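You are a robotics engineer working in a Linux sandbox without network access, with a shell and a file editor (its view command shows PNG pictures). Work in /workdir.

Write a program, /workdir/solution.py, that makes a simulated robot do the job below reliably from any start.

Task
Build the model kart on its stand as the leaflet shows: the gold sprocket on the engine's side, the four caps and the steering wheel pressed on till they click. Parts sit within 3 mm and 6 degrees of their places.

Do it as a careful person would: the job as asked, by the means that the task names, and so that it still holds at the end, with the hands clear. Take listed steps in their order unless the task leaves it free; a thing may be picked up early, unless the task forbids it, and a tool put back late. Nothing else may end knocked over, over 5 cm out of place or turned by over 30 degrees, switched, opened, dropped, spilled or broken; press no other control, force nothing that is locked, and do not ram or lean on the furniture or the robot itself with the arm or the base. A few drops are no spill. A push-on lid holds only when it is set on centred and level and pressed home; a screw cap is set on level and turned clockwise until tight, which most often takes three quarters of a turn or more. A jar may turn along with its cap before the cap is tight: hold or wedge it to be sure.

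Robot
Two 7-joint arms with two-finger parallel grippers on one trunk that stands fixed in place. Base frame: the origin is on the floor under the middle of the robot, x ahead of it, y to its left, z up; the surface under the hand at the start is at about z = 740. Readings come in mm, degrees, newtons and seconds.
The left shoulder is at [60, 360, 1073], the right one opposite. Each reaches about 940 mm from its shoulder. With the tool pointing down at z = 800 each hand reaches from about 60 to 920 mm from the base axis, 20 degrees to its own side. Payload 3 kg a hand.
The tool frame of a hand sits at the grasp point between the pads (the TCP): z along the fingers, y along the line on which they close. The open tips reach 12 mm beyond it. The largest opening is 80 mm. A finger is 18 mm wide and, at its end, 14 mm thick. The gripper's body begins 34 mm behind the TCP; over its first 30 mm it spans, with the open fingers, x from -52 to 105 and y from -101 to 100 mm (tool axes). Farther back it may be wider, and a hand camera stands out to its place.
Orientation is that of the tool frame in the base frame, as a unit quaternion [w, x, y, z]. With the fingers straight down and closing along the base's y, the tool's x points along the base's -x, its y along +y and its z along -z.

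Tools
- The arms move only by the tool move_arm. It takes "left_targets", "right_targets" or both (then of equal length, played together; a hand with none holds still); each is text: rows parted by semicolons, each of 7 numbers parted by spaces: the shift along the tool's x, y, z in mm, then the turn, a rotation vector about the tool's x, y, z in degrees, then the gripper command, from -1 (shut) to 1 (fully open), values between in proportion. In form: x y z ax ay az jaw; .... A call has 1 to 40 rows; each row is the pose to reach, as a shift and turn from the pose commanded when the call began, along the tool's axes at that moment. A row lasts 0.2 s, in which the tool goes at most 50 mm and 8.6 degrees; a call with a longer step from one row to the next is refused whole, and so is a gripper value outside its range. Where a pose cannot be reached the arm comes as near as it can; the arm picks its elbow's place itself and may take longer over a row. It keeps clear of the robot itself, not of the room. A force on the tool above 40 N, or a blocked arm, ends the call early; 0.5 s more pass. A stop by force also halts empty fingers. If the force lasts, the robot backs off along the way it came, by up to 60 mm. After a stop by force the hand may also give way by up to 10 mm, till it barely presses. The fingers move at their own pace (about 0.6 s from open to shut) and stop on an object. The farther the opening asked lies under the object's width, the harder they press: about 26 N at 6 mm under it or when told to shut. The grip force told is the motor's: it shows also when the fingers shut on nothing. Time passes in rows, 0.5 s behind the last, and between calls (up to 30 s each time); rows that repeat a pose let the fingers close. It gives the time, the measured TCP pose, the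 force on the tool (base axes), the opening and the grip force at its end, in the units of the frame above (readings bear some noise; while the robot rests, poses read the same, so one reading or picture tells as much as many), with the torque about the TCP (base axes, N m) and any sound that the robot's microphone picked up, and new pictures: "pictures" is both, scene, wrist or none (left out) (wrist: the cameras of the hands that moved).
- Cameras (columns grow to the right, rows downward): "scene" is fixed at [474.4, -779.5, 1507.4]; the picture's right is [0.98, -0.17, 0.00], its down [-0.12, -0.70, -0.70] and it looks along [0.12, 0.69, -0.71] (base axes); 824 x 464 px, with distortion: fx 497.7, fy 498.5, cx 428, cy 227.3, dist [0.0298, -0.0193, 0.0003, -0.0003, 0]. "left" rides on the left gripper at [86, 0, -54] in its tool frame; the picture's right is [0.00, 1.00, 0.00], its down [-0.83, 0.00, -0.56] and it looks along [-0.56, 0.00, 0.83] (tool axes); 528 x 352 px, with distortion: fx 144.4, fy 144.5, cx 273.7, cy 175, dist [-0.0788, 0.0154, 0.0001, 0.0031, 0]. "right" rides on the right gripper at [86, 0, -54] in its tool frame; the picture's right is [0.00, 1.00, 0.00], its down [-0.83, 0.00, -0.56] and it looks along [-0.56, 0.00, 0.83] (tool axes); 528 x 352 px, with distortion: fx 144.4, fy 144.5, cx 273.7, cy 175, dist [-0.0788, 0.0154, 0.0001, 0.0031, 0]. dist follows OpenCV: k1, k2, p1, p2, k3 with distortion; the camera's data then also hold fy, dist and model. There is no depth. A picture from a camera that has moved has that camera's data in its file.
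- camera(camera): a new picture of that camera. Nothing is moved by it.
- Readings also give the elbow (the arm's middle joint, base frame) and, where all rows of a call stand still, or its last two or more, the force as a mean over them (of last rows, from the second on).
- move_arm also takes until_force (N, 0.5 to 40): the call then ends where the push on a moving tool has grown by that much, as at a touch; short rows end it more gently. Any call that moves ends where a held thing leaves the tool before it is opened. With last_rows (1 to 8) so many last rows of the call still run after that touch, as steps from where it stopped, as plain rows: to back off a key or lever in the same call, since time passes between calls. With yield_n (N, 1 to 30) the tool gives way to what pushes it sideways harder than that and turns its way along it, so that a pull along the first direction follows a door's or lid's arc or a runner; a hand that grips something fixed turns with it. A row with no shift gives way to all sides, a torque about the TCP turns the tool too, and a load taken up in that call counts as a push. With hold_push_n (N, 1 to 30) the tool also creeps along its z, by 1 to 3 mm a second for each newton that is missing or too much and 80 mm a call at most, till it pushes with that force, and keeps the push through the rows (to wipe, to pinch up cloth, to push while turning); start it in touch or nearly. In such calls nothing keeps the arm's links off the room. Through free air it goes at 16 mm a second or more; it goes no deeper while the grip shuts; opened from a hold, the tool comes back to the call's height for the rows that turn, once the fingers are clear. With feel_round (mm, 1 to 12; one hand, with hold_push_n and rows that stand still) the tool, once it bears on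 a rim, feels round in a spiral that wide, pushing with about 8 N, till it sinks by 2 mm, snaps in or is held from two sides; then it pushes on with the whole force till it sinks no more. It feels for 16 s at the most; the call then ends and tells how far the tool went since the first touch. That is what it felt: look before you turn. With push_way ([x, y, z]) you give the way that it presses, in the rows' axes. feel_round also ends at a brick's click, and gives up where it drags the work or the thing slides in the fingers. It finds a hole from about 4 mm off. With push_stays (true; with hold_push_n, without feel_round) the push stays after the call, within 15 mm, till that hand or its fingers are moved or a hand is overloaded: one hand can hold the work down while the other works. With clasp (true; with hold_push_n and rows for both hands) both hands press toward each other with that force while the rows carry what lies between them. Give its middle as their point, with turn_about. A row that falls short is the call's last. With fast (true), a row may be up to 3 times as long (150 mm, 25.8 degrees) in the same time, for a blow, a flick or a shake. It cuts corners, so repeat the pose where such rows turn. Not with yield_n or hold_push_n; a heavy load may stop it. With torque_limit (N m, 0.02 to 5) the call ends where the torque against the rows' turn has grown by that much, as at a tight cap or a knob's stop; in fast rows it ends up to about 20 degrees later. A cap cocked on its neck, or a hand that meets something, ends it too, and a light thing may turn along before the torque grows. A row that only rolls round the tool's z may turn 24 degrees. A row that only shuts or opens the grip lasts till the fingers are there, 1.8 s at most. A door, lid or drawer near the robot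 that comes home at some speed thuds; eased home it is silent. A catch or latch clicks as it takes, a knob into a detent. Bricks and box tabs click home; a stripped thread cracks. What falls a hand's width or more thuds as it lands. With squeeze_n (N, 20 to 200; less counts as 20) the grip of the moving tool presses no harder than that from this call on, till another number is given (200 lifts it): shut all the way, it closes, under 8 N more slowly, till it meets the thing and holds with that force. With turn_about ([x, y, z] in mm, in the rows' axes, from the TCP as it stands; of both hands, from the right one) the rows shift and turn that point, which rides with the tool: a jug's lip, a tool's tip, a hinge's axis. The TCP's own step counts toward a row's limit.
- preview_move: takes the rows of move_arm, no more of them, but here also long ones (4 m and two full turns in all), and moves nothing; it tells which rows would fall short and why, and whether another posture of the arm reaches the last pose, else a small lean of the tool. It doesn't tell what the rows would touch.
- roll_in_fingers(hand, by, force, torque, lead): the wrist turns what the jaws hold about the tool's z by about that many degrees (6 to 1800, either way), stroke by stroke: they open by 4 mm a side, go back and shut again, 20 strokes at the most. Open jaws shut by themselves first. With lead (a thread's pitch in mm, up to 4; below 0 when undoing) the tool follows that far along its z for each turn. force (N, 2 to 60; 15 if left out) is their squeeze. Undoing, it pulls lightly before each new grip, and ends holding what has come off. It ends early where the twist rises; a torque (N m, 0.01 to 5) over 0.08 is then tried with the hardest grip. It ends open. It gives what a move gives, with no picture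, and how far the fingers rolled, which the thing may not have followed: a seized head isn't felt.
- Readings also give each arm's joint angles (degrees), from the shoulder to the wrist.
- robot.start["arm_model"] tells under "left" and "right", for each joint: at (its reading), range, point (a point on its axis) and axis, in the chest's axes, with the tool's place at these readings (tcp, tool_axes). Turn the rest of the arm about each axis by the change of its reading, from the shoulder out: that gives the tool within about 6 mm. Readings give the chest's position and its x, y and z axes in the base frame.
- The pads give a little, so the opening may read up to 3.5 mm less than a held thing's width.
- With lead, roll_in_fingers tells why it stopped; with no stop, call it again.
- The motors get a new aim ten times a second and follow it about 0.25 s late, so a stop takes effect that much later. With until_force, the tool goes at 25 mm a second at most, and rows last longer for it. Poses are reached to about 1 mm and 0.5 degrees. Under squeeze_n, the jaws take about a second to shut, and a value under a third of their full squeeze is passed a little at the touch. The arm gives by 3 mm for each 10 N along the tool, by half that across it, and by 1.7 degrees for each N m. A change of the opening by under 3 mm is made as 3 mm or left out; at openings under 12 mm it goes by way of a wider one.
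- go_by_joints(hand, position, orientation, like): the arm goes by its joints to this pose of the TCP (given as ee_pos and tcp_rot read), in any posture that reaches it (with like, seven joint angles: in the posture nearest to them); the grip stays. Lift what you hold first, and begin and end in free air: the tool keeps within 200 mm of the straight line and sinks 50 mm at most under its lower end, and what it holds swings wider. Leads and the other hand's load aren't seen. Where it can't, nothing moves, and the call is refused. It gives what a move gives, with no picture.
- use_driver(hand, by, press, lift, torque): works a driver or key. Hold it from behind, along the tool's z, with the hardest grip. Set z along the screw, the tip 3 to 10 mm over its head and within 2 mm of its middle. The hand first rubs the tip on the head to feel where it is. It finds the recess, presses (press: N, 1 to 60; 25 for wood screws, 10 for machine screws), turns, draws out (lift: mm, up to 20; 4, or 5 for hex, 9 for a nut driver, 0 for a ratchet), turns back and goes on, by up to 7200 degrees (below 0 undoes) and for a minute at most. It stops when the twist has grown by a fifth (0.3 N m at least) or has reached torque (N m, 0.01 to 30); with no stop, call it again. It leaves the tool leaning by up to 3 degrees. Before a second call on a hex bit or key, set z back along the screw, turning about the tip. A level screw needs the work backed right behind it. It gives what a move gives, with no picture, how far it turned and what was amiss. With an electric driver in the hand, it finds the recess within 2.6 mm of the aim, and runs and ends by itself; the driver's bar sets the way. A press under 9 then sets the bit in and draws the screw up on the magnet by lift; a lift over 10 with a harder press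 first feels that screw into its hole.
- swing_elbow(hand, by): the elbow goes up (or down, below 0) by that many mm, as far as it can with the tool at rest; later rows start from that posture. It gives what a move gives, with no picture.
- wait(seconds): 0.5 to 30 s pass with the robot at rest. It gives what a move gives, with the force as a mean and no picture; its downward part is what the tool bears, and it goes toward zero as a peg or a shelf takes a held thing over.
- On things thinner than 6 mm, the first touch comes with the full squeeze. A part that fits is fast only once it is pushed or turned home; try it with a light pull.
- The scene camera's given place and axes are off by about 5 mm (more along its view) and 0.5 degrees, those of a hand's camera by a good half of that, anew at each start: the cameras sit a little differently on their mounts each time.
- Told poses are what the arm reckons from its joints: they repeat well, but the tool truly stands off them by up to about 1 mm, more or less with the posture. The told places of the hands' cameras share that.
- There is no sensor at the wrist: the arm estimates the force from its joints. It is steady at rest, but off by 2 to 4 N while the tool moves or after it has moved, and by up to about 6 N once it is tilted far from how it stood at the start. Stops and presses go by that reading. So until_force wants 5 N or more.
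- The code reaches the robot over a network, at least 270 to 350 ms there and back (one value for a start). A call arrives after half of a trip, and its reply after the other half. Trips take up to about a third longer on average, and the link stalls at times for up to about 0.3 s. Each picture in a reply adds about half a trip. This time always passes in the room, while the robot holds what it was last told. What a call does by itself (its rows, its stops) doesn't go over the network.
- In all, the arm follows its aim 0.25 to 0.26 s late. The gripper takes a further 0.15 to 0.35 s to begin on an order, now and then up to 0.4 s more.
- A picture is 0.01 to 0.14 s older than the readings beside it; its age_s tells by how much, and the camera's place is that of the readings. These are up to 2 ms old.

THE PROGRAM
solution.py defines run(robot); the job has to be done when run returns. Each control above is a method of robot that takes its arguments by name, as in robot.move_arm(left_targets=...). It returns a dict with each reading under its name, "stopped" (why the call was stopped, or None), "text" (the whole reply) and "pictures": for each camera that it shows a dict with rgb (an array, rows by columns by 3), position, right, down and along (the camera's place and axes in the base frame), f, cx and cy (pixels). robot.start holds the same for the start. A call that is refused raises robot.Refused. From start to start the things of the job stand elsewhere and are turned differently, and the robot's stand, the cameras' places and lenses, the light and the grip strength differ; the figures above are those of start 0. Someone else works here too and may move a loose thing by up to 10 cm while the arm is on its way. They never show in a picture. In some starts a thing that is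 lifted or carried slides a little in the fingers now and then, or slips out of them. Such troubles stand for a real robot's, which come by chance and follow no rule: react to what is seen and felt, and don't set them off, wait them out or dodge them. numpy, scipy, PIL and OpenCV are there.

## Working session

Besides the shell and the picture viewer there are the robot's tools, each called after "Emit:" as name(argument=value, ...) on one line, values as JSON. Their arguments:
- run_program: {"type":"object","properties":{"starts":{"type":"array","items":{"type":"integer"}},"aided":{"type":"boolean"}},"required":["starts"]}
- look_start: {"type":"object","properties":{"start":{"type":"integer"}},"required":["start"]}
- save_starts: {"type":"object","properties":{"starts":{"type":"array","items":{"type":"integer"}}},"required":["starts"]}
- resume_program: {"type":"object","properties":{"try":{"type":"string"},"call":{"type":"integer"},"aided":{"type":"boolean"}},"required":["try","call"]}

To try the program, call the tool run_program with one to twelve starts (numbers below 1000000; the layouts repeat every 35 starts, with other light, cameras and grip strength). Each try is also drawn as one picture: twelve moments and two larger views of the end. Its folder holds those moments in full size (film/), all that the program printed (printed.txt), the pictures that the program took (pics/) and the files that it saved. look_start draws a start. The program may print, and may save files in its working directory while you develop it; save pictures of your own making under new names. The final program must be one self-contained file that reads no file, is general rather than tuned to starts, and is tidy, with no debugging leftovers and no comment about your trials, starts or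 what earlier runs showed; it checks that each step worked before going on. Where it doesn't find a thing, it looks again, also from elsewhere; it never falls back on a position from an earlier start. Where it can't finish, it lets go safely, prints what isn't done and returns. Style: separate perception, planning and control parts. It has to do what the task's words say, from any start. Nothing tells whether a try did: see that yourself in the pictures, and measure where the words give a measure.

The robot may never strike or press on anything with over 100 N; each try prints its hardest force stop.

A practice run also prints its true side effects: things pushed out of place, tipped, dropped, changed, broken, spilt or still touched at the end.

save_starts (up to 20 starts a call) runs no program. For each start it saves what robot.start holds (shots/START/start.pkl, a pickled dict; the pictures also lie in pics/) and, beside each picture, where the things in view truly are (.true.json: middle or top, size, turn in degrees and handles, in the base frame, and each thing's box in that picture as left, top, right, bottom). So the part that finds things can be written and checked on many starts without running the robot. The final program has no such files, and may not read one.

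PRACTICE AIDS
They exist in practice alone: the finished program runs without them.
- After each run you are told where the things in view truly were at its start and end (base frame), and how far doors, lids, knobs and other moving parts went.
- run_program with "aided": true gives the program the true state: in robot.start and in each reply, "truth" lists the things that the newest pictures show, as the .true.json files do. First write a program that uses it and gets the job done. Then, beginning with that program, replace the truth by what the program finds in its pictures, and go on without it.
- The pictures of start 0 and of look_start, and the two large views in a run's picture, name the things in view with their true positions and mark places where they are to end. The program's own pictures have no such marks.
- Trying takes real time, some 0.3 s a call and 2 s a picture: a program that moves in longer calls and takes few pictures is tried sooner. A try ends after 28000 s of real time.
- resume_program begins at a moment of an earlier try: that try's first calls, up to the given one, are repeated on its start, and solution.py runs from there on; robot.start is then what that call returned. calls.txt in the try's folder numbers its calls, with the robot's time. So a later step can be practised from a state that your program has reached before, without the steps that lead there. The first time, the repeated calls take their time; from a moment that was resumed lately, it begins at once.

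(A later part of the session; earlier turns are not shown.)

```bash
cd /workdir; cat src/25_parts.py src/68_sights.py; cat ev.sh sl.sh c.sh; cat slides.py; cat rv.py | head -80
```

```text
class Kind:
    """A kind of part: its shape, its places on the chassis and the turns that leave it the same.

    holds: for each axis along which the jaws may close, the spots for the pads' middle (None: anywhere).
    makeshifts: further grips, as (tool pose, width), that only serve to move the part.
    depth: how far above its place it begins to go on. sits_on: the kind that has to be there before it.
    raised: how high its holder lifts it. lean: the turn about y from which it is best taken.
    lookalike: a turn that leaves it looking nearly the same. filling: further pieces for the fingers to keep out of.
    """

    def __init__(self, name, pieces, places, symmetries=(), holds=None, makeshifts=(), clicks=False, depth=7.3,
                 sits_on=None, raised=0.0, lean=0.0, lookalike=None, filling=()):
        self.name, self.pieces, self.places = name, pieces, places
        self.symmetries = np.array([np.eye(4), *symmetries])
        self.holds, self.makeshifts = holds or dict.fromkeys("xyz"), makeshifts
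        self.clicks, self.depth, self.sits_on = clicks, depth, sits_on
        self.raised, self.lean, self.lookalike, self.filling = raised, lean, lookalike, filling

    def shape(self):
        shape = Shape(self.pieces)
        shape.solid = Shape([*self.pieces, *self.filling]) if self.filling else shape
        return shape

    def nearest_twin(self, pose, other):
        """Among the poses that look like this one, the one that is turned least from the other."""
        twins = pose @ self.symmetries
        return twins[np.argmax(np.einsum("nij,ij->n", twins[:, :3, :3], other[:3, :3]))]

    def gap(self, pose, other):
        return gap_between(self.nearest_twin(pose, other), other, self.shape.centre)

    def long_way(self):
        """The axis of a part that is too long to be gripped by its ends and has a foot; else None."""
        size = self.shape.high - self.shape.low
        return np.eye(3)[np.argmax(size)] if size.max() > 80 and len(self.symmetries) <= 2 else None

    def as_gripped(self, in_hand, opening):
        """The part's pose in a hand, or its lookalike if the opening of the fingers speaks for that."""
        poses = [in_hand] if self.lookalike is None else [in_hand, in_hand @ self.lookalike]
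        widths = [np.ptp(carry(pose, self.shape.corners)[:, 1]) for pose in poses]
        return poses[np.argmin(np.abs(np.array(widths) - opening - 0.6))]


HALF_TURN = [turn(z=180)]
AXLE = Kind("rear axle", rear_axle(), [shift(-81, 0, 13)], [turn(y=angle) for angle in range(3, 360, 3)],
            depth=12.5, holds={"x": [(0, 0, 0)]}, makeshifts=[(shift(0, y, 17.5) @ turn(y=180), 28.4) for y in (-80.3, 80.3)])
AXLE_CAP = Kind("axle cap", axle_cap(), [shift(-81, 46, 17.2), shift(-81, -46, 17.2)], HALF_TURN,
                clicks=True, sits_on=AXLE)
WHEEL = Kind("front wheel", front_wheel(), [shift(80, 48, 3.9), shift(80, -48, 3.9) @ turn(z=180)],
             [shift(z=14) @ turn(y=180)], depth=21,
             holds={"x": [(0, 0, z) for z in (2, 5, 7, 9, 12)] + [(0, 24.3, 7)], "y": None, "z": [(0, 0, 7), (0, 24.3, 7)]})
KINGPIN_CAP = Kind("kingpin cap", kingpin_cap(), [shift(80, 48, 18), shift(80, -48, 18)],
                   [turn(z=angle) for angle in range(3, 360, 3)], clicks=True, sits_on=WHEEL,
                   holds={"x": [(0, 0, z) for z in (0, 3, 6, 9, 10.5, 12)], "z": [(x, 0, 6) for x in (0, 3, 6)]})
SEAT = Kind("seat", seat(), [shift(-31, 0)], filling=seat_sides(),
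            makeshifts=[(shift(-33.5, y, 55.8) @ turn(y=-12.7) @ shift(z=-depth) @ turn(x=lean + 180) @ turn(z=90), 5.0)
                        for y in (-10, -5, 0, 5, 10) for depth in (-1, 1, 3) for lean in range(-70, 71, 7)])
RADIATOR = Kind("radiator", radiator(), [shift(-34, 41)], HALF_TURN)
ENGINE = Kind("engine", engine(), [shift(-40, -40)])
TANK = Kind("fuel tank", fuel_tank(), [shift(53, 0)], HALF_TURN, lookalike=turn(z=90))
SILENCER = Kind("silencer", silencer(), [shift(-110, 0)], HALF_TURN,
                holds={"x": [(0, y, z) for y in (-21, 0, 21) for z in (23.7, 28.5)], "y": None, "z": None})
COLUMN = Kind("steering column", steering_column(), [shift(20, 0)])
STEERING_WHEEL = Kind("steering wheel", steering_wheel(), [shift(16, 0, 45.5)], clicks=True, sits_on=COLUMN,
                      raised=10, holds={"y": [(-2.5, 0, 17.2)]}, lean=-27.8)
NOSE = Kind("nose cone", nose_cone(), [shift(119, 0)])
PANEL = Kind("number panel", number_panel(), [shift(88, 0)])
BUMPER = Kind("rear bumper", rear_bumper(), [shift(-134, 0)], HALF_TURN)
POD = Kind("side pod", side_pod(), [shift(-3, 70), shift(-3, -70) @ turn(z=180)])
BUILD_ORDER = [AXLE, AXLE_CAP, WHEEL, KINGPIN_CAP, SEAT, RADIATOR, ENGINE, TANK, SILENCER,
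               COLUMN, STEERING_WHEEL, NOSE, PANEL, BUMPER, POD]
SEARCH_ORDER = [AXLE, BUMPER, NOSE, POD, PANEL, SEAT, ENGINE, TANK, WHEEL, STEERING_WHEEL,
                COLUMN, SILENCER, RADIATOR, KINGPIN_CAP, AXLE_CAP]

CHASSIS = Kind("chassis", chassis() + stand(), [])
LEAFLET = Kind("leaflet", leaflet(), [])
HOLDERS, FINGER, PALM = Shape(holders() + pedals()), Shape(finger()), Shape(palm(), skin_step=5)
BOARD_MIDDLE, BOARD_HALF = np.array([4.0, 0.0]), np.array([420.0, 165.0])
DECK_OVER_MAT, MAT_OVER_TABLE, TABLE_GUESS = 17.0, 10.0, 740.0


def fingers(tool, opening):
    """Both fingers as (shape, pose) bodies."""
    return [(FINGER, tool @ turn(z=angle) @ shift(y=opening / 2)) for angle in (0, 180)]


class Ground:
    """The table with the kit's board on it."""

    def __init__(self, chassis_pose):
        yaw = np.degrees(np.arctan2(chassis_pose[1, 0], chassis_pose[0, 0]))
        self.pose = shift(*chassis_pose[:3, 3]) @ turn(z=yaw)
        self.mat = chassis_pose[2, 3] - DECK_OVER_MAT
        self.table = self.mat - MAT_OVER_TABLE

    def beyond_edge(self, points):
        """How far points lie outside the board's rim (below zero: inside it)."""
        local = (points[..., :2] - self.pose[:2, 3]) @ self.pose[:2, :2]
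        return np.max(np.abs(local - BOARD_MIDDLE) - BOARD_HALF, axis=-1)

    def height(self, points):
        return np.where(self.beyond_edge(points) < 0, self.mat, self.table)

    def clearance(self, points):
        """Distance of points from the ground (below zero: sunk into it)."""
        return np.minimum(points[..., 2] - self.table, np.maximum(points[..., 2] - self.mat, self.beyond_edge(points)))


# ======================================================================================
# Planning: where to look from
# ======================================================================================

SURVEY_HEIGHT = 940.0


def parking(hand):
    return shift(430, 500 * SIDE[hand], 1050) @ DOWN


def leaning_out(kinematics, point, yaw, lean):
    """The hand pointing down, turned by the yaw and leaning with its tips away from the shoulder."""
    outward = unit((point - kinematics.shoulder) * [1, 1, 0])
    return turn(*lean * np.cross(outward, UP)) @ turn(z=yaw) @ DOWN


def survey_tools(kinematics, hand, middle):
    """Tool poses for pictures of one hand's half of the table, from the near side and from the far side."""
    columns = [y for y in middle[1] + np.linspace(-450, 450, 8) if y * SIDE[hand] > 0]
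    tools = []
    for row, (ahead, facing) in enumerate(((-175, 0), (-20, 0), (150, 180))):
        for y in sorted(columns, key=abs, reverse=row != 1):
            spot = np.array([middle[0] + ahead, y, SURVEY_HEIGHT])
            outward = unit((spot - kinematics.shoulder) * [1, 1, 0])
            ways = np.array(list(itertools.product((0, 45, -45, 90, -90), (0, 15, 30), (-80, -40, 0, 40, 80, 120, 160))))
            tried = np.array([leaning_out(kinematics, spot, facing + yaw, lean) for yaw, lean, _ in ways])
            tried[:, :3, 3] = spot - np.outer(ways[:, 2], outward) - tried[:, :3, :3] @ CAMERA_IN_TOOL[:3, 3]
            tried[:, 2, 3] = np.maximum(tried[:, 2, 3], SURVEY_HEIGHT - 50)
            costs = np.abs(ways) @ [1 / 90, 1 / 30, 1 / 60] + 2 * kinematics.solve(tried)[1]
            if np.isfinite(costs).any():
                tools.append(tried[np.argmin(costs)])
    return tools


def close_tools(planner, point, liked=None, unlike=None, away=70.0):
    """A hand and two poses from which it sees a point from either side.

    liked: a stop to stay near. unlike: a pose whose side of the point is to be avoided.
    """
    probes, best = hand_probes(FULL_OPENING)[::3], (np.inf, None, [])
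    for hand in HANDS:
        ways = np.array(list(itertools.product(range(0, 360, 30), (0, 15, 30))))
        axes = np.array([shift(*point) @ leaning_out(planner.kinematics[hand], point, *way) for way in ways])
        costs = ways[:, 1] / 30 + (liked is not None and liked.hand != hand) * 2.0
        if liked is not None:
            costs += np.linalg.norm(rotvec(axes @ inverse(liked.tool)), axis=1) / 90
        if unlike is not None:
            costs += 2.5 * axes[:, :3, 0] @ unlike[:3, 0]
        pairs = []
        for side in (-1, 1):
            tools = axes @ shift(-35, side * 0.85 * away, -away)
            lifts = np.array([max(0, planner.room.lift(carry(tool, probes))) for tool in tools])
            tools[:, 2, 3] += lifts
            costs = costs + lifts / 60 + planner.effort(hand, tools)
            pairs.append(tools)
        if costs.min() < best[0]:
            best = (costs.min(), hand, [tools[np.argmin(costs)] for tools in pairs])
    return best[1:]


#!/bin/bash
# ./ev.sh RUNPREFIX : events of interest
for d in runs/$1*; do
  echo "== $d snaps $(grep -c "snap'" $d/log.txt) plans $(grep -c '^plan' $d/log.txt) $(grep '^END' $d/log.txt)"
  awk '/^   #/{n=$1} /^=====/{k=$2$3} /^(SLIP|pick failed|go failed|replanning|hand over|Traceback|plan .* None$|examine .* None$)|inspect.* False|40 N|thud|blocked|missing \[./{print n,k,$0} /^plan [a-z ]* \(.[a-z]*., False/{print n,k,"regrasp",$0}' $d/log.txt | sed -E 's/ survey .* missing/ missing/; s/regrasp plan [a-z ]*\(.([lr])[a-z]*., False, ([TF])[a-z]*, ([0-9.]*).*/regrasp \1 \2 \3/; s/ at [-0-9. ]*yaw.*//; s/ +#[0-9]+ t[0-9]+ move//; s/->.*(40 N|thud|blocked).*/\1/' | ./c.sh ${2:-100} | head -${3:-14}
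done
#!/bin/bash
# sl.sh RUN from to [width]: log slice without plain moves
awk -v a="#$2" -v b="#$3" '$1==a{f=1} f{print} $1==b{exit}' runs/$1/log.txt | grep -vE "^   #.* move . [0-9]*r  -> .*[0-9] *$" | ./c.sh ${4:-170}
#!/bin/bash
sed -E -e "s/, 'push_way': \[[^]]*\]//; s/np.float64//g; s/(\.[0-9]{2})[0-9]+/\1/g; s/; the commanded pose now[a-z' ]*//; s/\((left|right) hand\): //" | grep -vE "settle|scores" | cut -c1-${1:-170}
import sys,re,glob,numpy as np
for d in sorted(sum((glob.glob('runs/%s*'%a) for a in sys.argv[1:]),[])):
    n=k=plan=None; prev=None
    for l in open(d+'/log.txt'):
        if l.startswith('   #'): n=l.split()[0]
        if l.startswith('====='): k=l[6:].strip()
        if l.startswith('plan ') and 'None' not in l: plan=re.findall(r"'(\[[^']*\])'",l)[0]
        if l.startswith('confirm'): prev=(re.findall(r'TRUE.*?(\[.*?\])',l) or [''])[0]
        if l.startswith('in hand'):
            v=np.array(re.findall(r'\[(.*?)\]',l)[0].replace('|','').split(),float); t=(re.findall(r'TRUE.*?(\[.*?\]) yaw \S+ tilt (\S+)',l) or [('','')])[0]
            if np.abs(v[:3]).max()>2.5 or np.abs(v[3:]).max()>6: print(d[5:],n,k,v,re.findall(r'\] (\S+) at.* yaw (\S+) tilt (\S+) TRUE',l) or l.split(']')[1].split()[0],'T',*t,'was',prev)
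from sv import *
import json,re
def world_at(run,n):
    ns=[int(re.findall(r'state(\d+)',f)[0]) for f in glob.glob('runs/%s/state*.pkl'%run)]
    d=pickle.load(open('runs/%s/state%d.pkl'%(run,max(k for k in ns if k<=n)),'rb')); W=World(); restore(W,d); W.d=d; return W
def view_at(run,W,n,opening=None):
    k=re.findall(r'#(\d+) pic',open('runs/%s/log.txt'%run).read()).index(str(n)); f=[g for g in sorted(glob.glob('runs/%s/pics/*.json'%run),key=lambda g:int(g.split('/')[-1].split('_')[0])) if '/000_' not in g][k]; c=json.load(open(f)); c['rgb']=cv2.imread(f[:-4]+'png')[...,::-1].copy(); h=f.split('_')[-1][:-5]
    if opening is None:
        L=open('runs/%s/log.txt'%run).read(); L=L[:L.index('#%d pic'%n)]; opening=float(re.findall(r'#\d+ t\d+ \w+ %s .* w([\d.]+) '%h[0],L)[-1])
    return View(W.cameras[h],c,opening)
def save(ims,name,cols=4):
    while len(ims)%cols: ims.append(np.zeros_like(ims[0]))
    cv2.imwrite('v/'+name,np.vstack([np.hstack(ims[i:i+cols]) for i in range(0,len(ims),cols)]))
def pics_of(run):
    L=open('runs/%s/log.txt'%run).read(); ns=[int(n) for n in re.findall(r'#(\d+) pic',L)]
    fs=[g for g in sorted(glob.glob('runs/%s/pics/*.json'%run),key=lambda g:int(g.split('/')[-1].split('_')[0])) if '/000_' not in g]
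    return dict(zip(ns,fs)),L
def survey_views(run):
    P,L=pics_of(run); n=int(re.findall(r'checkpoint (\d+)',L)[0]); W=world_at(run,n)
    return W,[view_at(run,W,k,80.0) for k in P if k<=n]
```

```bash
cd /workdir; ./ev.sh 020_start57 130 30; ./ev.sh 020_start45 130 30; python slides.py 019 020 | cut -c1-200
```

```text
== runs/020_start57 snaps 4 plans 44 END real 1617 cpu 337
#50  missing []
#99 axlecap regrasp l F 2.8
#184 frontwheel inspect front wheel 1 [0.1 0.1 -0.5 | -0.2 0.9 -0.1] -0.14 False
#188 frontwheel inspect front wheel 2 [-0.0 -0.0 20.6 | -0.8 0.9 0.2] 0.17 False
#429 steeringcolumn replanning 4.74 2.92
#437 steeringcolumn inspect steering column 1 [-0.0 0.1 4.2 | 8.0 0.2 -0.0] 0.49 False
#478 steeringwheel examine steering wheel None
#482 steeringwheel examine steering wheel None
#482 steeringwheel plan steering wheel None
#630 rearbumper regrasp l T 7.9
#642 rearbumper hand over True 17.6 17.60 [-0.3 -0.0 -0.5 | 0.1 -0.0 0.1]
#722 sidepod inspect steering column 4 [0.1 0.0 -0.2 | 0.9 -0.4 -0.0] 0.15 False
#726 sidepod inspect steering column 2 [0.1 0.1 -0.3 | -1.1 1.1 0.1] 0.27 False
#734 steeringcolumn plan steering column None
#744 steeringcolumn plan steering column None
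#754 steeringcolumn plan steering column None
#764 steeringcolumn plan steering column None
#774 steeringcolumn plan steering column None
#784 steeringcolumn plan steering column None
#794 steeringcolumn plan steering column None
#804 steeringcolumn plan steering column None
#814 steeringcolumn plan steering column None
#824 steeringcolumn plan steering column None
#844 steeringcolumn plan steering column None
#854 steeringcolumn plan steering column None
#864 steeringcolumn plan steering column None
#874 steeringcolumn plan steering column None
#884 steeringcolumn plan steering column None
#894 steeringcolumn plan steering column None
#904 steeringcolumn plan steering column None
== runs/020_start45 snaps 5 plans 45 END real 2525 cpu 361
#50  missing []
#82 axlecap replanning 0.45 10.87
#228 radiator regrasp l F 4.9
#250 radiator regrasp r F 4.8
#275 radiator replanning 0.58 12.02
#474 engine SLIP
#481 engine examine engine None
#486 engine examine engine None
#486 engine plan engine None
#605 fueltank inspect fuel tank 1 [0.3 -0.2 -0.3 | 0.2 0.6 0.3] 0.31 False
#703 numberpanel replanning 8.42 1.40
#812 numberpanel inspect number panel 1 [0.9 -0.5 3.5 | 0.2 -6.1 -1.4] 0.87 False
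#860 sidepod l 7r  40 N
#860 sidepod go failed left (11.73, 0.23) [-14.4  25.5  50.7 139.8 -48.7  44.3 -13.8]
#865 sidepod go failed left (9.65, 1.98) [ -13.3   13.3   50.7  154.3  -27.3   21.1 -148. ]
#897 sidepod inspect nose cone 4 [-0.1 -0.1 -1.8 | -2.6 1.6 1.7] 0.29 False
#902 sidepod inspect nose cone 2 [0.2 -0.1 0.8 | 0.2 1.1 1.9] 0.23 False
#967 engine SLIP
#976 engine regrasp r F 5.2
#999 engine regrasp r F 6.2
#1007 engine replanning 1.42 10.98
#1048 nosecone regrasp r F 7.8
#1090 nosecone inspect radiator 4 [-0.2 0.3 3.0 | -9.1 -1.3 -0.5] 0.55 False
#1094 nosecone inspect radiator 2 [0.0 0.1 5.2 | -10.0 -3.0 0.7] 0.81 False
#1133 radiator inspect radiator 1 [0.0 0.0 4.6 | -0.4 10.9 0.0] 0.11 False
#1137 radiator inspect radiator 2 [-0.1 0.0 0.6 | -0.3 -0.2 -0.2] -0.06 False
#1146 radiator plan radiator None
#1155 radiator plan radiator None
#1163 radiator plan radiator None
#1171 radiator plan radiator None
019_start35 #112 axle cap [-0.3  0.  -3.1 -0.1  2.   0. ] [('1.21', '-35', '25')] T [-0.  -1.3 -1.9] 26 was [-0.3 -0.2  1. ]
020_start40 #168 kingpin cap [  0.8   0.1   1.2  -0.  -10.6  -0. ] [('1.05', '90', '11')] T [0.3 1.  1.6] 0 was [0.  1.  0.3]
020_start44 #352 steering column [-0.6  0.   4.6 -0.3  2.1  0.3] [('0.69', '-90', '2')] T [ 1.5  4.8 -1.6] 2 was [ 0.6 -0.   0.8]
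020_start45 #82 axle cap [  0.7   0.   -0.1   0.3 -11.   -0.3] 1.19 T   was 
020_start45 #85 axle cap [-0.4 -0.  -1.3  0.1 12.1 -0. ] 1.16 T   was 
020_start45 #275 radiator [-0.8  0.1  0.1  0.1 12.2  0. ] 0.31 T   was [-0.4  1.4 -2.2]
020_start45 #300 radiator [ 1.6 -0.1  8.2  0.   0.  -0.1] [('0.51', '90', '0')] T [ -6.9   1.8 -17.6] 11 was [-0.4  1.4 -2.2]
020_start45 #302 radiator [ 1.3 -0.2  7.5  0.3  0.9 -0.4] [('0.6', '90', '2')] T [ -6.3   1.2 -10.4] 10 was [-0.4  1.4 -2.2]
020_start45 #703 number panel [-1.8  0.1  8.3 -0.1 -1.1  0.1] [('0.43', '44', '2')] T [-2.7 -1.  -4.7] 0 was [-0.9  1.3  0.2]
020_start45 #706 number panel [ 0.6 -0.   0.5 -0.1 -9.6  0. ] [('0.29', '-90', '10')] T [-0.5 -6.5  5.8] 96 was [-0.9  1.3  0.2]
020_start45 #1007 engine [  0.2   0.    1.2   0.2 -10.8  -0.3] [('1.14', '90', '96')] T [-1.2 -2.   1.1] 104 was [-1.1 -1.5  1. ]
020_start45 #1114 radiator [  0.6  -0.1  -0.4  -0.2 -13.1  -0. ] [('0.58', '90', '13')] T [-0.1 -1.  -3.1] 5 was [-1.5  1.  -2. ]
020_start53 #399 number panel [ 0.  -0.1 -2.7 -0.   2.8 -0. ] [('0.91', '-90', '2')] T [ 1.  -0.5 -0.2] 0 was [ 0.3 -1.3  1.9]
020_start56 #390 number panel [-0.6  0.2 -2.8  0.6  3.8 -0.5] [('1.2', '13', '3')] T [-0.1  0.5 -2.7] 1 was [0.8 0.7 0. ]
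020_start57 #429 steering column [-0.5 -0.1  4.6  0.3 -3.  -0.1] [('0.86', '150', '2')] T [ 2.  -0.3 -2. ] 2 was [-0.3  0.8 -1.1]
020_start69 #304 fuel tank [-0.1  0.1  8.1  0.1 -0.7 -0. ] [('0.44', '104', '1')] T [-1.2 -0.3 -4.1] 1 was [-1.3 -0.4  1.1]
020_start69 #307 fuel tank [-0.2 -0.1  5.2  0.   0.1 -0. ] [('0.1', '90', '0')] T [-0.9 -0.3  0.2] 1 was [-1.3 -0.4  1.1]
```

```bash
cd /workdir; ./sl.sh 020_start57 422 490 190
```

```text
   #422 pic r
examine steering column (1.08, array([2.1, 0.2]), 'at 667.4 -266.6 776.9 yaw 150 tilt 0 TRUE olumn [-0.4  0.6 -0.9] yaw 150.0 tilt 0')
plan steering column ('right', True, False, 1.0, 10.39, 24.39, 21.39, '[667.4 -266.6 780.3 | -46.2 -174.0 0.0]', '[0.0 0.0 29.6 | -180.0 -0.0 0.0]')
   #424 pic r
confirm [-0.1 0.2 0.1 | -0.2 -0.1 -0.0] 0.38 [0.1 0.2 0.2 | -0.0 -0.0 0.0] 0.39 at 667.3 -266.8 777.1 yaw 150 tilt 0 TRUE olumn [-0.3  0.8 -1.1] yaw 150.0 tilt 0
   #425 t972 move r 11r {'until_force': 7.0} -> [667.3, -265.5, 780.5] F[-4.0, -1.1, 1.2] w24.0  
reach True [0.2 0.2 -0.0 | -0.0 -0.1 0.0]
grip 10.6 10.39
   #427 t975 move r 5r {'until_force': 14.0} -> [667.3, -265.5, 796.1] F[-3.8, -1.9, -0.6] w10.6  
   #429 pic r
in hand [-0.5 -0.1 4.6 | 0.3 -3.0 -0.1] 0.86 at 668.0 -267.7 813.0 yaw 150 tilt 2 TRUE olumn [ 2.  -0.3 -2. ] yaw 151.0 tilt 2
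replanning 4.74 2.92
   #431 t984 move r 6r {'until_force': 10.5} -> [644.9, 63.9, 812.4] F[-2.8, -0.9, -0.2] w10.6  
   #432 pic r
in hand [-0.0 -0.0 -0.3 | -0.1 0.0 0.0] 0.74 at 645.1 63.6 804.8 yaw -90 tilt 0 TRUE olumn [-0.1  2.4 -1.8] yaw -90.0 tilt 5
chassis [0.2 0.6 1.5 | -0.0 0.1 0.0] 0.49 2126
aim [-0.7 -0.8 9.6 | -0.2 -0.1 0.1]
   #433 t986 move r 2r {'until_force': 7.0} -> [645.8, 62.9, 812.5] F[-2.6, -1.2, -0.3] w10.6  
   #434 t989 move r 15r {'until_force': 7.0} -> [646.4, 63.3, 805.6] F[-2.4, -1.2, 2.3] w10.6 row 12 TOUCH
down [0.  0.6 2.7]
   #437 pic r
inspect steering column 1 [-0.0 0.1 4.2 | 8.0 0.2 -0.0] 0.49 False at 642.2 62.8 799.1 yaw -90 tilt 8 TRUE olumn [-2.2  2.2  2.9] yaw -90.0 tilt 2
   #440 pic l
   #442 pic l
inspect steering column 2 [-0.1 0.0 -0.5 | 0.1 0.4 0.5] 0.58 True at 645.8 62.8 794.6 yaw -89 tilt 1
== checkpoint 442 fitted 13 real 811 cpu 84 MB 351
===== steering wheel
   #445 pic r
   #447 pic r
examine steering wheel (1.12, array([2.1, 0.5]), 'at 523.4 -210.1 775.3 yaw -91 tilt 0')
plan steering wheel ('right', True, False, 3.4, 42.59, 56.59, 53.59, '[523.4 -210.2 781.6 | -125.1 127.2 2.4]', '[-2.4 0.0 20.6 | -180.0 -0.0 3.5]')
   #449 pic r
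confirm [-0.2 0.2 -0.3 | 0.1 -0.8 1.3] 0.69 [0.1 0.1 0.0 | 0.0 -0.2 0.4] 0.66 at 523.5 -210.1 775.4 yaw -90 tilt 0
   #450 t1022 move r 7r {'until_force': 7.0} -> [523.8, -210.1, 782.6] F[-4.8, -2.3, 1.8] w57.0  
   #451 t1023 move r 2r {'until_force': 7.0} -> [523.0, -209.3, 781.4] F[-4.5, -2.4, 1.9] w57.0  
reach True [0.1 0.6 0.2 | 0.2 -0.0 0.0]
grip 42.2 42.59
   #453 t1027 move r 6r {'until_force': 14.0} -> [523.1, -209.2, 797.5] F[-3.1, -2.0, -2.0] w42.2  
   #455 pic r
in hand [-0.2 -0.1 0.1 | 0.4 0.5 -0.3] 0.97 at 524.0 -210.7 815.5 yaw -90 tilt 1
   #457 t1034 move r 5r {'until_force': 10.5} -> [645.1, 70.5, 844.7] F[-6.1, 0.8, 0.3] w42.2  
   #458 pic r
in hand [0.1 -0.0 0.0 | 0.1 0.4 -0.1] 0.68 at 645.3 69.7 838.9 yaw -90 tilt 0
chassis [-0.1 0.6 1.3 | -0.1 0.1 0.0] 0.44 2003
aim [-0.1 -0.6 10.3 | -0.1 -0.4 -0.0]
   #459 t1035 move r 2r {'until_force': 7.0} -> [646.0, 70.2, 843.5] F[-6.7, 0.7, 0.5] w42.2  
   #460 t1039 move r 14r {'until_force': 7.0} -> [645.4, 70.3, 830.8] F[-3.2, -1.6, 1.9] w42.2  
down [ 0.3 -0.6 -3.8]
   #461 t1042 move r 12r {'hold_push_n': 20} -> [648.2, 70.3, 798.1] F[-5.6, -2.6, 20.5] w42.2  
   #462 t1046 move r 12r {'hold_push_n': 25} -> [648.3, 70.4, 798.0] F[-7.2, -3.8, 24.3] w42.2  
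   #463 t1048 move r 5r {'hold_push_n': 4} -> [645.9, 70.8, 799.2] F[-3.7, -0.2, 3.6] w42.2  
   #468 t1056 move r 5r {'until_force': 7.0} -> [646.2, 68.1, 859.3] F[-3.6, 0.2, -1.6] w0.0  
   #469 t1060 move r 18r {'until_force': 7.0} -> [646.3, 67.5, 842.9] F[-2.7, -0.2, 1.4] w0.0  
   #470 t1063 move r 12r {'hold_push_n': 20} -> [646.6, 68.3, 815.5] F[-10.3, -4.8, 18.9] w0.0  
   #471 t1066 move r 12r {'hold_push_n': 30} -> [646.8, 68.7, 815.4] F[-14.9, -8.0, 29.9] w0.0  
   #472 t1068 move r 5r {'hold_push_n': 4} -> [646.4, 67.2, 815.8] F[-2.5, -1.2, 2.8] w0.0  
   #476 pic l
   #478 pic l
examine steering wheel None
   #480 pic l
   #482 pic l
examine steering wheel None
plan steering wheel None
   #484 pic l
   #486 pic l
   #488 pic l
   #490 pic l
```

```bash
cd /workdir; export OMP_NUM_THREADS=1 OPENBLAS_NUM_THREADS=1; cat watch.py; python watch.py 020_start57 "steering column" 429 458
```

```text
# watch.py RUN KIND from to [placeno] : crops of a place over time
from rv import *
import sys
run,k,a,b=sys.argv[1],KIND[sys.argv[2]],int(sys.argv[3]),int(sys.argv[4]); W=world_at(run,b); ims=[]
p=W.chassis@k.places[int(sys.argv[5]) if len(sys.argv)>5 else 0]; P,L=pics_of(run); c=carry(p,k.shape.centre)
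for n in [n for n in P if a<=n<=b]:
    v=view_at(run,W,n)
    if np.linalg.norm(v.eye-c)<230 and v.camera.holds(v.project(c)): ims.append(overlay(v,[(k.shape,p)],c,k.shape.radius+25,200,text=str(n)))
st=max(1,(len(ims)+17)//18); save(ims[::st],'a.png',6)
```

View /workdir/v/a.png

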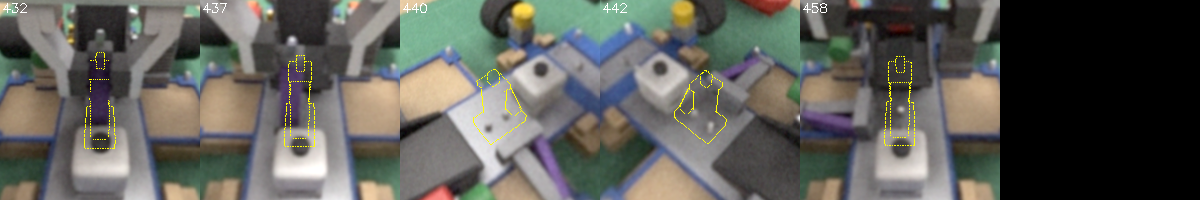

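```bash
cd /workdir; ./sl.sh 020_start45 222 312 175 | grep -vE "^   #.* pic |^reach|^chassis"
```

```text
examine radiator (0.9, array([1.7, 0.5]), 'at 765.0 419.6 746.8 yaw 169 tilt 94 TRUE iator [-2.  -1.6  0.2] yaw -12.0 tilt 94')
examine radiator (0.94, array([0.6, 0.3]), 'at 765.4 419.2 746.6 yaw 168 tilt 94 TRUE iator [-2.4 -1.2  0.4] yaw -12.0 tilt 94')
plan radiator ('left', False, False, 4.9, 26.00, 40.00, 40.00, '[763.1 419.7 755.1 | 17.8 175.6 -0.5]', '[-8.4 0.0 23.7 | 0.0 82.5 0.0]')
confirm [-0.7 0.0 0.2 | 0.8 -0.3 0.2] 0.48 [-0.2 0.0 0.3 | -0.1 0.0 -0.0] 0.38 at 765.7 419.2 746.7 yaw 169 tilt 94 TRUE iator [-2.7 -1.2  0.3] yaw -12.0 tilt 94
   #231 t453 move l 8r {'until_force': 7.0} -> [762.9, 419.1, 755.1] F[-2.4, -0.5, -0.3] w39.5  
grip 25.1 26.00
   #233 t457 move l 6r {'until_force': 14.0} -> [763.3, 419.0, 771.4] F[-1.2, -1.6, -1.1] w25.1  
in hand [-0.1 -0.0 -0.7 | -0.2 -0.2 0.4] 0.92 at 766.7 418.6 787.1 yaw 164 tilt 94 TRUE iator [-3.7 -0.6 -1.1] yaw -12.0 tilt 94
   #237 t466 move l 7r {'until_force': 7.0} -> [471.0, -159.6, 768.5] F[-2.7, 1.2, 0.1] w25.1  
   #238 t468 move l 7r {'until_force': 7.0} -> [471.1, -159.9, 765.2] F[-3.4, 1.1, 3.6] w25.1  
examine radiator (1.34, array([1.7, 0.4]), 'at 471.1 -163.5 756.7 yaw -90 tilt 94 TRUE iator [-1.1  3.5  0.3] yaw -90.0 tilt 94')
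examine radiator (1.07, array([0.1, 0.2]), 'at 471.2 -163.5 756.7 yaw -90 tilt 94 TRUE iator [-1.2  3.5  0.3] yaw -90.0 tilt 94')
plan radiator ('right', False, False, 4.8, 26.00, 40.00, 40.00, '[471.2 -179.2 768.0 | -98.2 -98.2 -44.7]', '[12.4 -0.0 41.5 | -166.3 -0.0 68.9]')
confirm [-0.8 0.2 -1.1 | 0.1 1.5 0.3] 0.81 [-0.2 0.1 -0.1 | 0.0 0.0 0.0] 0.45 at 471.1 -163.3 756.5 yaw -90 tilt 94 TRUE iator [-1.1  3.3  0.5] yaw -90.0 tilt 94
   #254 t509 move r 8r {'until_force': 7.0} -> [471.2, -178.8, 767.6] F[0.8, 2.0, 0.2] w39.9  
   #255 t510 move r 2r {'until_force': 7.0} -> [470.3, -178.1, 767.9] F[0.9, 1.7, 0.0] w39.9  
grip 25.1 26.00
   #257 t514 move r 5r {'until_force': 14.0} -> [471.5, -177.8, 783.5] F[1.3, 1.2, -0.9] w25.1  
in hand [1.6 0.2 -0.2 | -0.2 -3.4 -0.0] 1.35 at 470.5 -162.1 797.2 yaw -115 tilt 91 TRUE iator [-0.5  2.1 -0.2] yaw -91.0 tilt 94
   #261 t525 move r 7r {'until_force': 7.0} -> [481.0, -151.4, 797.3] F[2.0, 0.3, 1.1] w25.1  
   #262 t528 move r 8r {'until_force': 7.0} -> [480.4, -151.2, 793.1] F[-0.5, 2.0, 1.7] w25.1 row 8 TOUCH
examine radiator (1.51, array([1.6, 0.1]), 'at 472.5 -147.4 777.1 yaw 150 tilt 0 TRUE iator [-0.5  1.4 -2.1] yaw -30.0 tilt 0')
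plan radiator ('right', True, False, 0.8, 10.00, 24.00, 21.00, '[472.5 -147.4 780.5 | -90.2 155.7 0.0]', '[0.0 0.0 30.0 | 127.3 -127.3 -0.0]')
confirm [-0.3 -0.3 0.3 | -0.1 0.0 -0.3] 0.55 [-0.1 -0.0 0.1 | -0.0 0.1 0.5] 0.65 at 472.4 -147.4 777.2 yaw -29 tilt 0 TRUE iator [-0.4  1.4 -2.2] yaw -30.0 tilt 0
   #271 t546 move r 11r {'until_force': 7.0} -> [472.6, -146.2, 780.0] F[0.5, 0.8, 0.2] w23.9  
grip 9.5 10.00
   #273 t550 move r 6r {'until_force': 14.0} -> [472.4, -146.0, 796.8] F[0.6, 0.4, -1.4] w9.5  
in hand [-0.8 0.1 0.1 | 0.1 12.2 0.0] 0.31 at 471.1 -147.9 817.2 yaw -30 tilt 12
replanning 0.58 12.02
   #277 t558 move r 12r {'until_force': 10.5} -> [592.9, 66.7, 849.1] F[1.1, -0.9, 3.6] w9.5 row 4 TOUCH
in hand [0.2 -0.1 0.8 | 0.2 0.3 -0.1] 0.4 at 593.1 65.7 845.2 yaw 90 tilt 1
aim [-1.6 -6.5 50.8 | -1.1 0.1 -0.5]
   #279 t561 move r 11r {'until_force': 10.5} -> [590.0, 68.2, 835.8] F[1.0, 0.5, 0.4] w8.7 row 6 TOUCH
in hand [-0.1 -0.1 -0.1 | 0.1 0.2 -0.1] 0.44 at 590.0 67.3 831.8 yaw 90 tilt 1
aim [0.2 -3.8 37.5 | -0.9 -0.4 -0.1]
   #281 t563 move r 8r {'until_force': 10.5} -> [590.6, 68.4, 835.2] F[1.6, 0.1, -0.4] w8.7 row 4 TOUCH
in hand [-0.1 -0.1 -0.3 | 0.3 -0.1 -0.1] 0.42 at 590.6 67.4 831.6 yaw 90 tilt 1
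aim [0.5 -4.2 37.0 | -0.6 -0.3 0.4]
   #283 t565 move r 8r {'until_force': 7.0} -> [591.2, 67.2, 834.5] F[3.3, -0.1, 0.5] w8.7 row 3 TOUCH
   #284 t567 move r 40r {'until_force': 7.0} -> [591.0, 68.0, 834.2] F[2.7, 0.0, 0.8] w8.7 row 7 TOUCH
down [-0.   4.4 36.3]
   #285 t584 move r 3r {'hold_push_n': 8, 'feel_round': 4} -> [591.7, 73.0, 830.4] F[-0.1, -1.5, 6.8] w8.7  {'the right tool went since the first touch': [0.8, 5.3, -3.6]}
   #286 t586 move r 38r {'until_force': 7.0} -> [592.7, 72.9, 830.3] F[0.7, 0.1, 1.0] w8.7 row 6 TOUCH
down [-4.7  5.6 32.4]
   #287 t604 move r 3r {'hold_push_n': 8, 'feel_round': 4} -> [591.4, 86.1, 825.6] F[-2.1, 1.1, 5.7] w8.7  {'the right tool went since the first touch': [-1.5, 13.3, -4.2]}
   #288 t606 move r 33r {'until_force': 7.0} -> [592.4, 85.7, 825.7] F[0.9, 0.2, -0.5] w8.7 row 6 TOUCH
down [-17.5   5.   27.8]
   #289 t608 move r 8r {'until_force': 10.5} -> [590.7, 83.4, 825.5] F[1.3, -0.4, 3.8] w8.7 row 4 TOUCH
in hand [-0.0 0.1 0.1 | -0.3 -0.9 0.3] 0.5 at 590.3 82.6 821.8 yaw 92 tilt 2
aim [15.8 -2.8 27.4 | 1.5 0.7 2.6]
   #291 t610 move r 7r {'until_force': 10.5} -> [590.6, 83.4, 825.4] F[-0.9, -1.3, 5.7] w8.7 row 4 TOUCH
in hand [0.1 0.2 0.6 | -0.5 -0.4 0.2] 0.5 at 590.3 82.5 821.3 yaw 91 tilt 1
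aim [15.7 -2.9 26.8 | 1.2 0.7 1.2]
   #293 t612 move r 7r {'until_force': 10.5} -> [590.4, 83.1, 825.4] F[1.0, 0.1, 3.7] w8.7 row 4 TOUCH
in hand [-0.0 0.1 0.1 | -0.2 -0.4 0.1] 0.44 at 590.3 82.0 821.2 yaw 90 tilt 1
aim [15.5 -2.8 26.6 | 1.0 0.7 0.3]
   #295 t614 move r 7r {'until_force': 7.0} -> [590.6, 83.2, 825.4] F[2.0, -0.4, 4.9] w8.7 row 3 TOUCH
   #296 t616 move r 36r {'until_force': 7.0} -> [590.8, 83.7, 825.5] F[2.3, 0.8, 1.3] w8.7 row 5 TOUCH
down [-15.8   3.5  26.8]
   #297 t633 move r 3r {'hold_push_n': 8, 'feel_round': 4} -> [591.6, 84.3, 825.6] F[1.7, -3.1, 6.9] w8.7  {'the right tool went since the first touch': [0.3, 0.0, 0.0]}
   #298 t635 move r 32r {'until_force': 7.0} -> [591.2, 84.8, 825.7] F[1.4, -0.5, -0.4] w8.7 row 5 TOUCH
down [-16.9   3.9  27. ]
   #299 t636 move r 7r {'until_force': 10.5} -> [591.2, 82.3, 825.4] F[0.2, -0.4, 1.8] w8.7 row 4 TOUCH
in hand [1.6 -0.1 8.2 | 0.0 0.0 -0.1] 0.51 at 590.9 81.2 812.6 yaw 90 tilt 0 TRUE iator [ -6.9   1.8 -17.6] yaw 90.0 tilt 11
aim [15.0 -3.3 18.2 | 0.2 0.2 -0.1]
   #301 t638 move r 6r {'until_force': 10.5} -> [588.1, 78.1, 825.9] F[1.7, -0.9, 1.1] w8.7 row 5 TOUCH
in hand [1.3 -0.2 7.5 | 0.3 0.9 -0.4] 0.6 at 588.3 77.8 805.4 yaw 90 tilt 2 TRUE iator [ -6.3   1.2 -10.4] yaw 90.0 tilt 10
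aim [11.9 -1.4 11.0 | -1.3 -1.2 0.5]
   #303 t641 move r 4r {'until_force': 10.5} -> [588.4, 69.7, 827.2] F[2.4, 4.6, 0.7] w9.5  
in hand [0.0 -0.1 0.1 | 0.2 0.5 -0.2] 0.43 at 587.9 69.2 806.8 yaw 90 tilt 1 TRUE iator [ -6.9   4.8 -10.8] yaw 88.0 tilt 15
aim [3.3 -1.2 12.3 | -0.6 -0.7 0.0]
   #305 t643 move r 3r {'until_force': 7.0} -> [588.2, 67.9, 827.0] F[2.9, 5.7, 5.9] w9.5  
   #306 t644 move r 18r {'until_force': 7.0} -> [588.0, 68.2, 827.1] F[1.6, 2.0, 0.2] w9.5 row 5 TOUCH
down [-1.1  0.9 12.3]
   #307 t662 move r 3r {'hold_push_n': 8, 'feel_round': 4} -> [588.5, 70.1, 827.4] F[2.2, 2.5, 6.5] w9.1  {'the right tool went since the first touch': [-0.1, 1.0, 0.4]}
   #308 t664 move r 18r {'until_force': 7.0} -> [588.4, 70.5, 827.4] F[2.3, 3.0, 0.8] w9.1 row 4 TOUCH
down [-3.7  1.3 12.6]
   #309 t667 move r 11r {'until_force': 14.0} -> [588.3, 68.9, 866.8] F[0.8, 1.2, -0.3] w8.7  
   #311 t672 move r 7r {'until_force': 7.0} -> [471.4, -145.5, 809.6] F[1.5, -0.4, -0.9] w8.7 row 6 TOUCH
   #312 t674 move r 16r {'until_force': 7.0} -> [471.7, -145.0, 809.4] F[1.5, -0.6, -0.8] w8.7 row 5 TOUCH
```

```bash
cd /workdir; ./sl.sh 020_start45 455 490 175 | grep -vE "^   #.* pic |^reach|^chassis"; echo; ./sl.sh 020_start45 950 970 175 | grep -vE "^   #.* pic |^reach|^chassis"; grep -n "SLIP" -B6 runs/020_start40/log.txt runs/019_start35/log.txt | ./c.sh 170 | cut -d/ -f3-
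```

```text
   #455 t1102 move r 3r {'hold_push_n': 8, 'feel_round': 4} -> [503.4, 57.6, 825.2] F[0.7, 0.5, 7.9] w21.7  {'the right tool went since the first touch': [-2.4, -0.9, -0.3]}
   #456 t1104 move r 13r {'until_force': 7.0} -> [503.2, 57.3, 825.2] F[0.4, 1.6, 1.6] w21.7 row 4 TOUCH
down [ 1.2 -2.7  7.4]
   #457 t1108 move r 13r {'until_force': 14.0} -> [502.4, 57.4, 872.7] F[0.8, 1.4, -0.7] w21.7  
   #459 t1114 move r 7r {'until_force': 7.0} -> [480.2, -150.6, 803.7] F[0.5, 0.4, -0.2] w21.7  
   #460 t1116 move r 7r {'until_force': 7.0} -> [480.4, -150.5, 801.7] F[0.6, -1.2, 0.4] w21.7 row 7 TOUCH
examine engine (1.06, array([1.7, 0.6]), 'at 471.4 -145.5 775.4 yaw -29 tilt 0 TRUE ngine [-0.4  0.5 -3.4] yaw -29.0 tilt 0')
plan engine ('right', True, False, 2.2, 36.80, 50.80, 47.80, '[475.9 -144.6 793.8 | 87.8 -149.6 5.8]', '[8.4 2.9 43.0 | 123.4 -123.4 8.1]')
confirm [-0.1 -0.9 1.3 | 0.3 0.7 0.0] 0.54 [0.2 -0.2 0.4 | -0.0 0.0 -0.5] 0.51 at 471.5 -145.8 775.8 yaw -30 tilt 0 TRUE ngine [-0.5  0.8 -3.8] yaw -29.0 tilt 0
   #469 t1132 move r 8r {'until_force': 7.0} -> [475.7, -143.9, 794.0] F[2.1, 0.4, 0.4] w50.9  
grip 37.2 36.80
   #471 t1136 move r 6r {'until_force': 14.0} -> [475.9, -144.2, 810.2] F[-0.6, -1.0, -2.3] w37.2  
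in hand [1.1 -0.2 -0.2 | 0.0 -0.6 -0.1] 0.71 at 471.4 -146.3 817.1 yaw -30 tilt 1 TRUE ngine [ 0.6  1.3 -4.1] yaw -29.0 tilt 0
   #474 t1140 move r 9r  -> [509.2, 65.9, 869.9] F[0.5, -0.2, -1.0] w27.4 row 9 the held thing left the tool; the commanded pose i 
SLIP
   #475 t1143 move r 11r {'until_force': 14.0} -> [508.8, 65.7, 910.3] F[-0.2, 0.9, -1.5] w0.0  
examine engine None
examine engine None
plan engine None

examine engine (0.94, array([2.6, 3.4]), 'at 404.3 54.2 773.2 yaw -12 tilt 64 TRUE ngine [-3.3 -0.2 -3.2] yaw -15.0 tilt 66')
examine engine (0.98, array([1.1, 3. ]), 'at 404.3 54.1 772.1 yaw -15 tilt 66 TRUE ngine [-3.3 -0.1 -2.1] yaw -15.0 tilt 66')
plan engine ('left', True, False, 3.5, 22.00, 36.00, 33.00, '[431.2 47.0 783.8 | -19.4 -150.0 -5.0]', '[5.3 0.0 54.8 | 0.0 142.5 0.0]')
confirm [-0.8 -0.1 0.4 | -0.1 0.6 0.3] 0.38 [-0.2 -0.0 0.1 | -0.1 -0.1 0.0] 0.4 at 404.3 54.1 772.4 yaw -15 tilt 66 TRUE ngine [-3.3 -0.1 -2.4] yaw -15.0 tilt 66
   #964 t2168 move l 8r {'until_force': 7.0} -> [431.0, 46.4, 784.2] F[-4.4, 2.2, -4.2] w36.1  
grip 21.7 22.00
   #966 t2171 move l 5r {'until_force': 14.0} -> [431.1, 46.1, 800.1] F[-4.1, 0.1, -2.9] w21.7  
   #967 t2172 move l 2r  -> [431.0, 46.4, 824.1] F[-3.2, -0.1, -2.0] w0.0 row 2 the held thing left the tool; the commanded pose is 
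SLIP
log.txt-742-   #381 t756 move r 8r {'until_force': 7.0} -> [536.8, -253.3, 777.1] F[-2.3, 0.6, -0.6] w45.9  
log.txt-743-reach True [-0.3 -0.3 -0.6 | -0.2 -0.2 0.1]
log.txt-744-   #382 t758 move r 1r  -> [537.3, -253.4, 776.8] F[-2.5, 0.0, -0.1] w32.2  
log.txt-745-grip 32.2 32.30
log.txt-746-   #383 t760 move r 5r {'until_force': 14.0} -> [536.4, -252.4, 792.9] F[-0.6, -0.5, -2.4] w32.2  
log.txt-747-   #384 t761 move r 2r  -> [536.8, -252.1, 816.3] F[-2.0, 0.3, -0.4] w0.0 row 2 the held thing left the tool; the commanded pose i 
log.txt:748:SLIP
--
log.txt-888-   #452 t884 move r 8r {'until_force': 7.0} -> [777.7, -166.7, 777.2] F[-1.1, -1.5, -0.6] w40.0  
log.txt-889-reach True [-0.3 0.0 -0.5 | -0.1 -0.3 -0.1]
log.txt-890-   #453 t885 move r 1r  -> [777.7, -166.7, 777.1] F[-0.9, -1.0, -0.9] w26.3  
log.txt-891-grip 26.3 26.50
log.txt-892-   #454 t887 move r 5r {'until_force': 14.0} -> [777.7, -166.6, 792.6] F[-0.8, 0.1, -1.7] w26.3  
log.txt-893-   #455 t888 move r 2r  -> [777.2, -166.8, 816.8] F[-2.3, -0.9, -0.7] w0.0 row 2 the held thing left the tool; the commanded pose i 
log.txt:894:SLIP
--
log.txt-908-   #463 t902 move r 8r {'until_force': 7.0} -> [777.0, -174.7, 776.5] F[-1.1, 0.2, 0.7] w40.7  
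log.txt-909-   #464 t903 move r 2r {'until_force': 7.0} -> [775.6, -175.3, 777.9] F[-1.8, -0.3, -0.2] w40.7  
log.txt-910-reach True [0.1 -0.5 -1.0 | -0.3 0.1 0.4]
log.txt-911-   #465 t904 move r 1r  -> [775.6, -175.3, 778.0] F[-1.8, -0.9, 0.1] w26.3  
log.txt-912-grip 26.3 26.50
log.txt-913-   #466 t906 move r 5r {'until_force': 14.0} -> [776.5, -175.3, 792.1] F[-1.9, -1.8, -0.2] w0.0 row 5 the held thing left the tool; the comma
log.txt:914:SLIP
--
log.txt-466-   #243 t498 move l 2r  -> [613.0, 359.6, 820.3] F[-1.3, -0.3, 0.7] w9.8  
log.txt-467-   #244 pic l
log.txt-470-in hand [-0.1 0.3 -0.4 | 0.5 0.3 -0.1] 0.96 at 613.5 360.6 817.7 yaw -151 tilt 1 TRUE iator [-0.5 -0.6 -1.7] yaw 29.0 tilt 1
log.txt-471-   #245 t500 move l 19r  -> [638.0, 298.5, 860.9] F[-1.7, 0.8, 2.7] w0.0 row 5 the held thing left the tool; the commanded pose is 
log.txt:472:SLIP
--
log.txt-695-   #356 t830 move l 2r  -> [658.8, 326.2, 821.2] F[-1.7, 0.4, 1.8] w16.8  
log.txt-696-   #357 pic l
log.txt-699-in hand [0.3 -0.0 -0.2 | 0.0 0.3 -0.9] 0.77 at 659.2 327.4 805.6 yaw 180 tilt 1 TRUE encer [-0.2 -0.4  0.4] yaw 0.0 tilt 0
log.txt-700-   #358 t833 move l 14r  -> [676.8, 228.9, 823.5] F[-2.0, 1.6, -0.3] w0.0 row 7 the held thing left the tool; the commanded pose is 
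log.txt:701:SLIP
```

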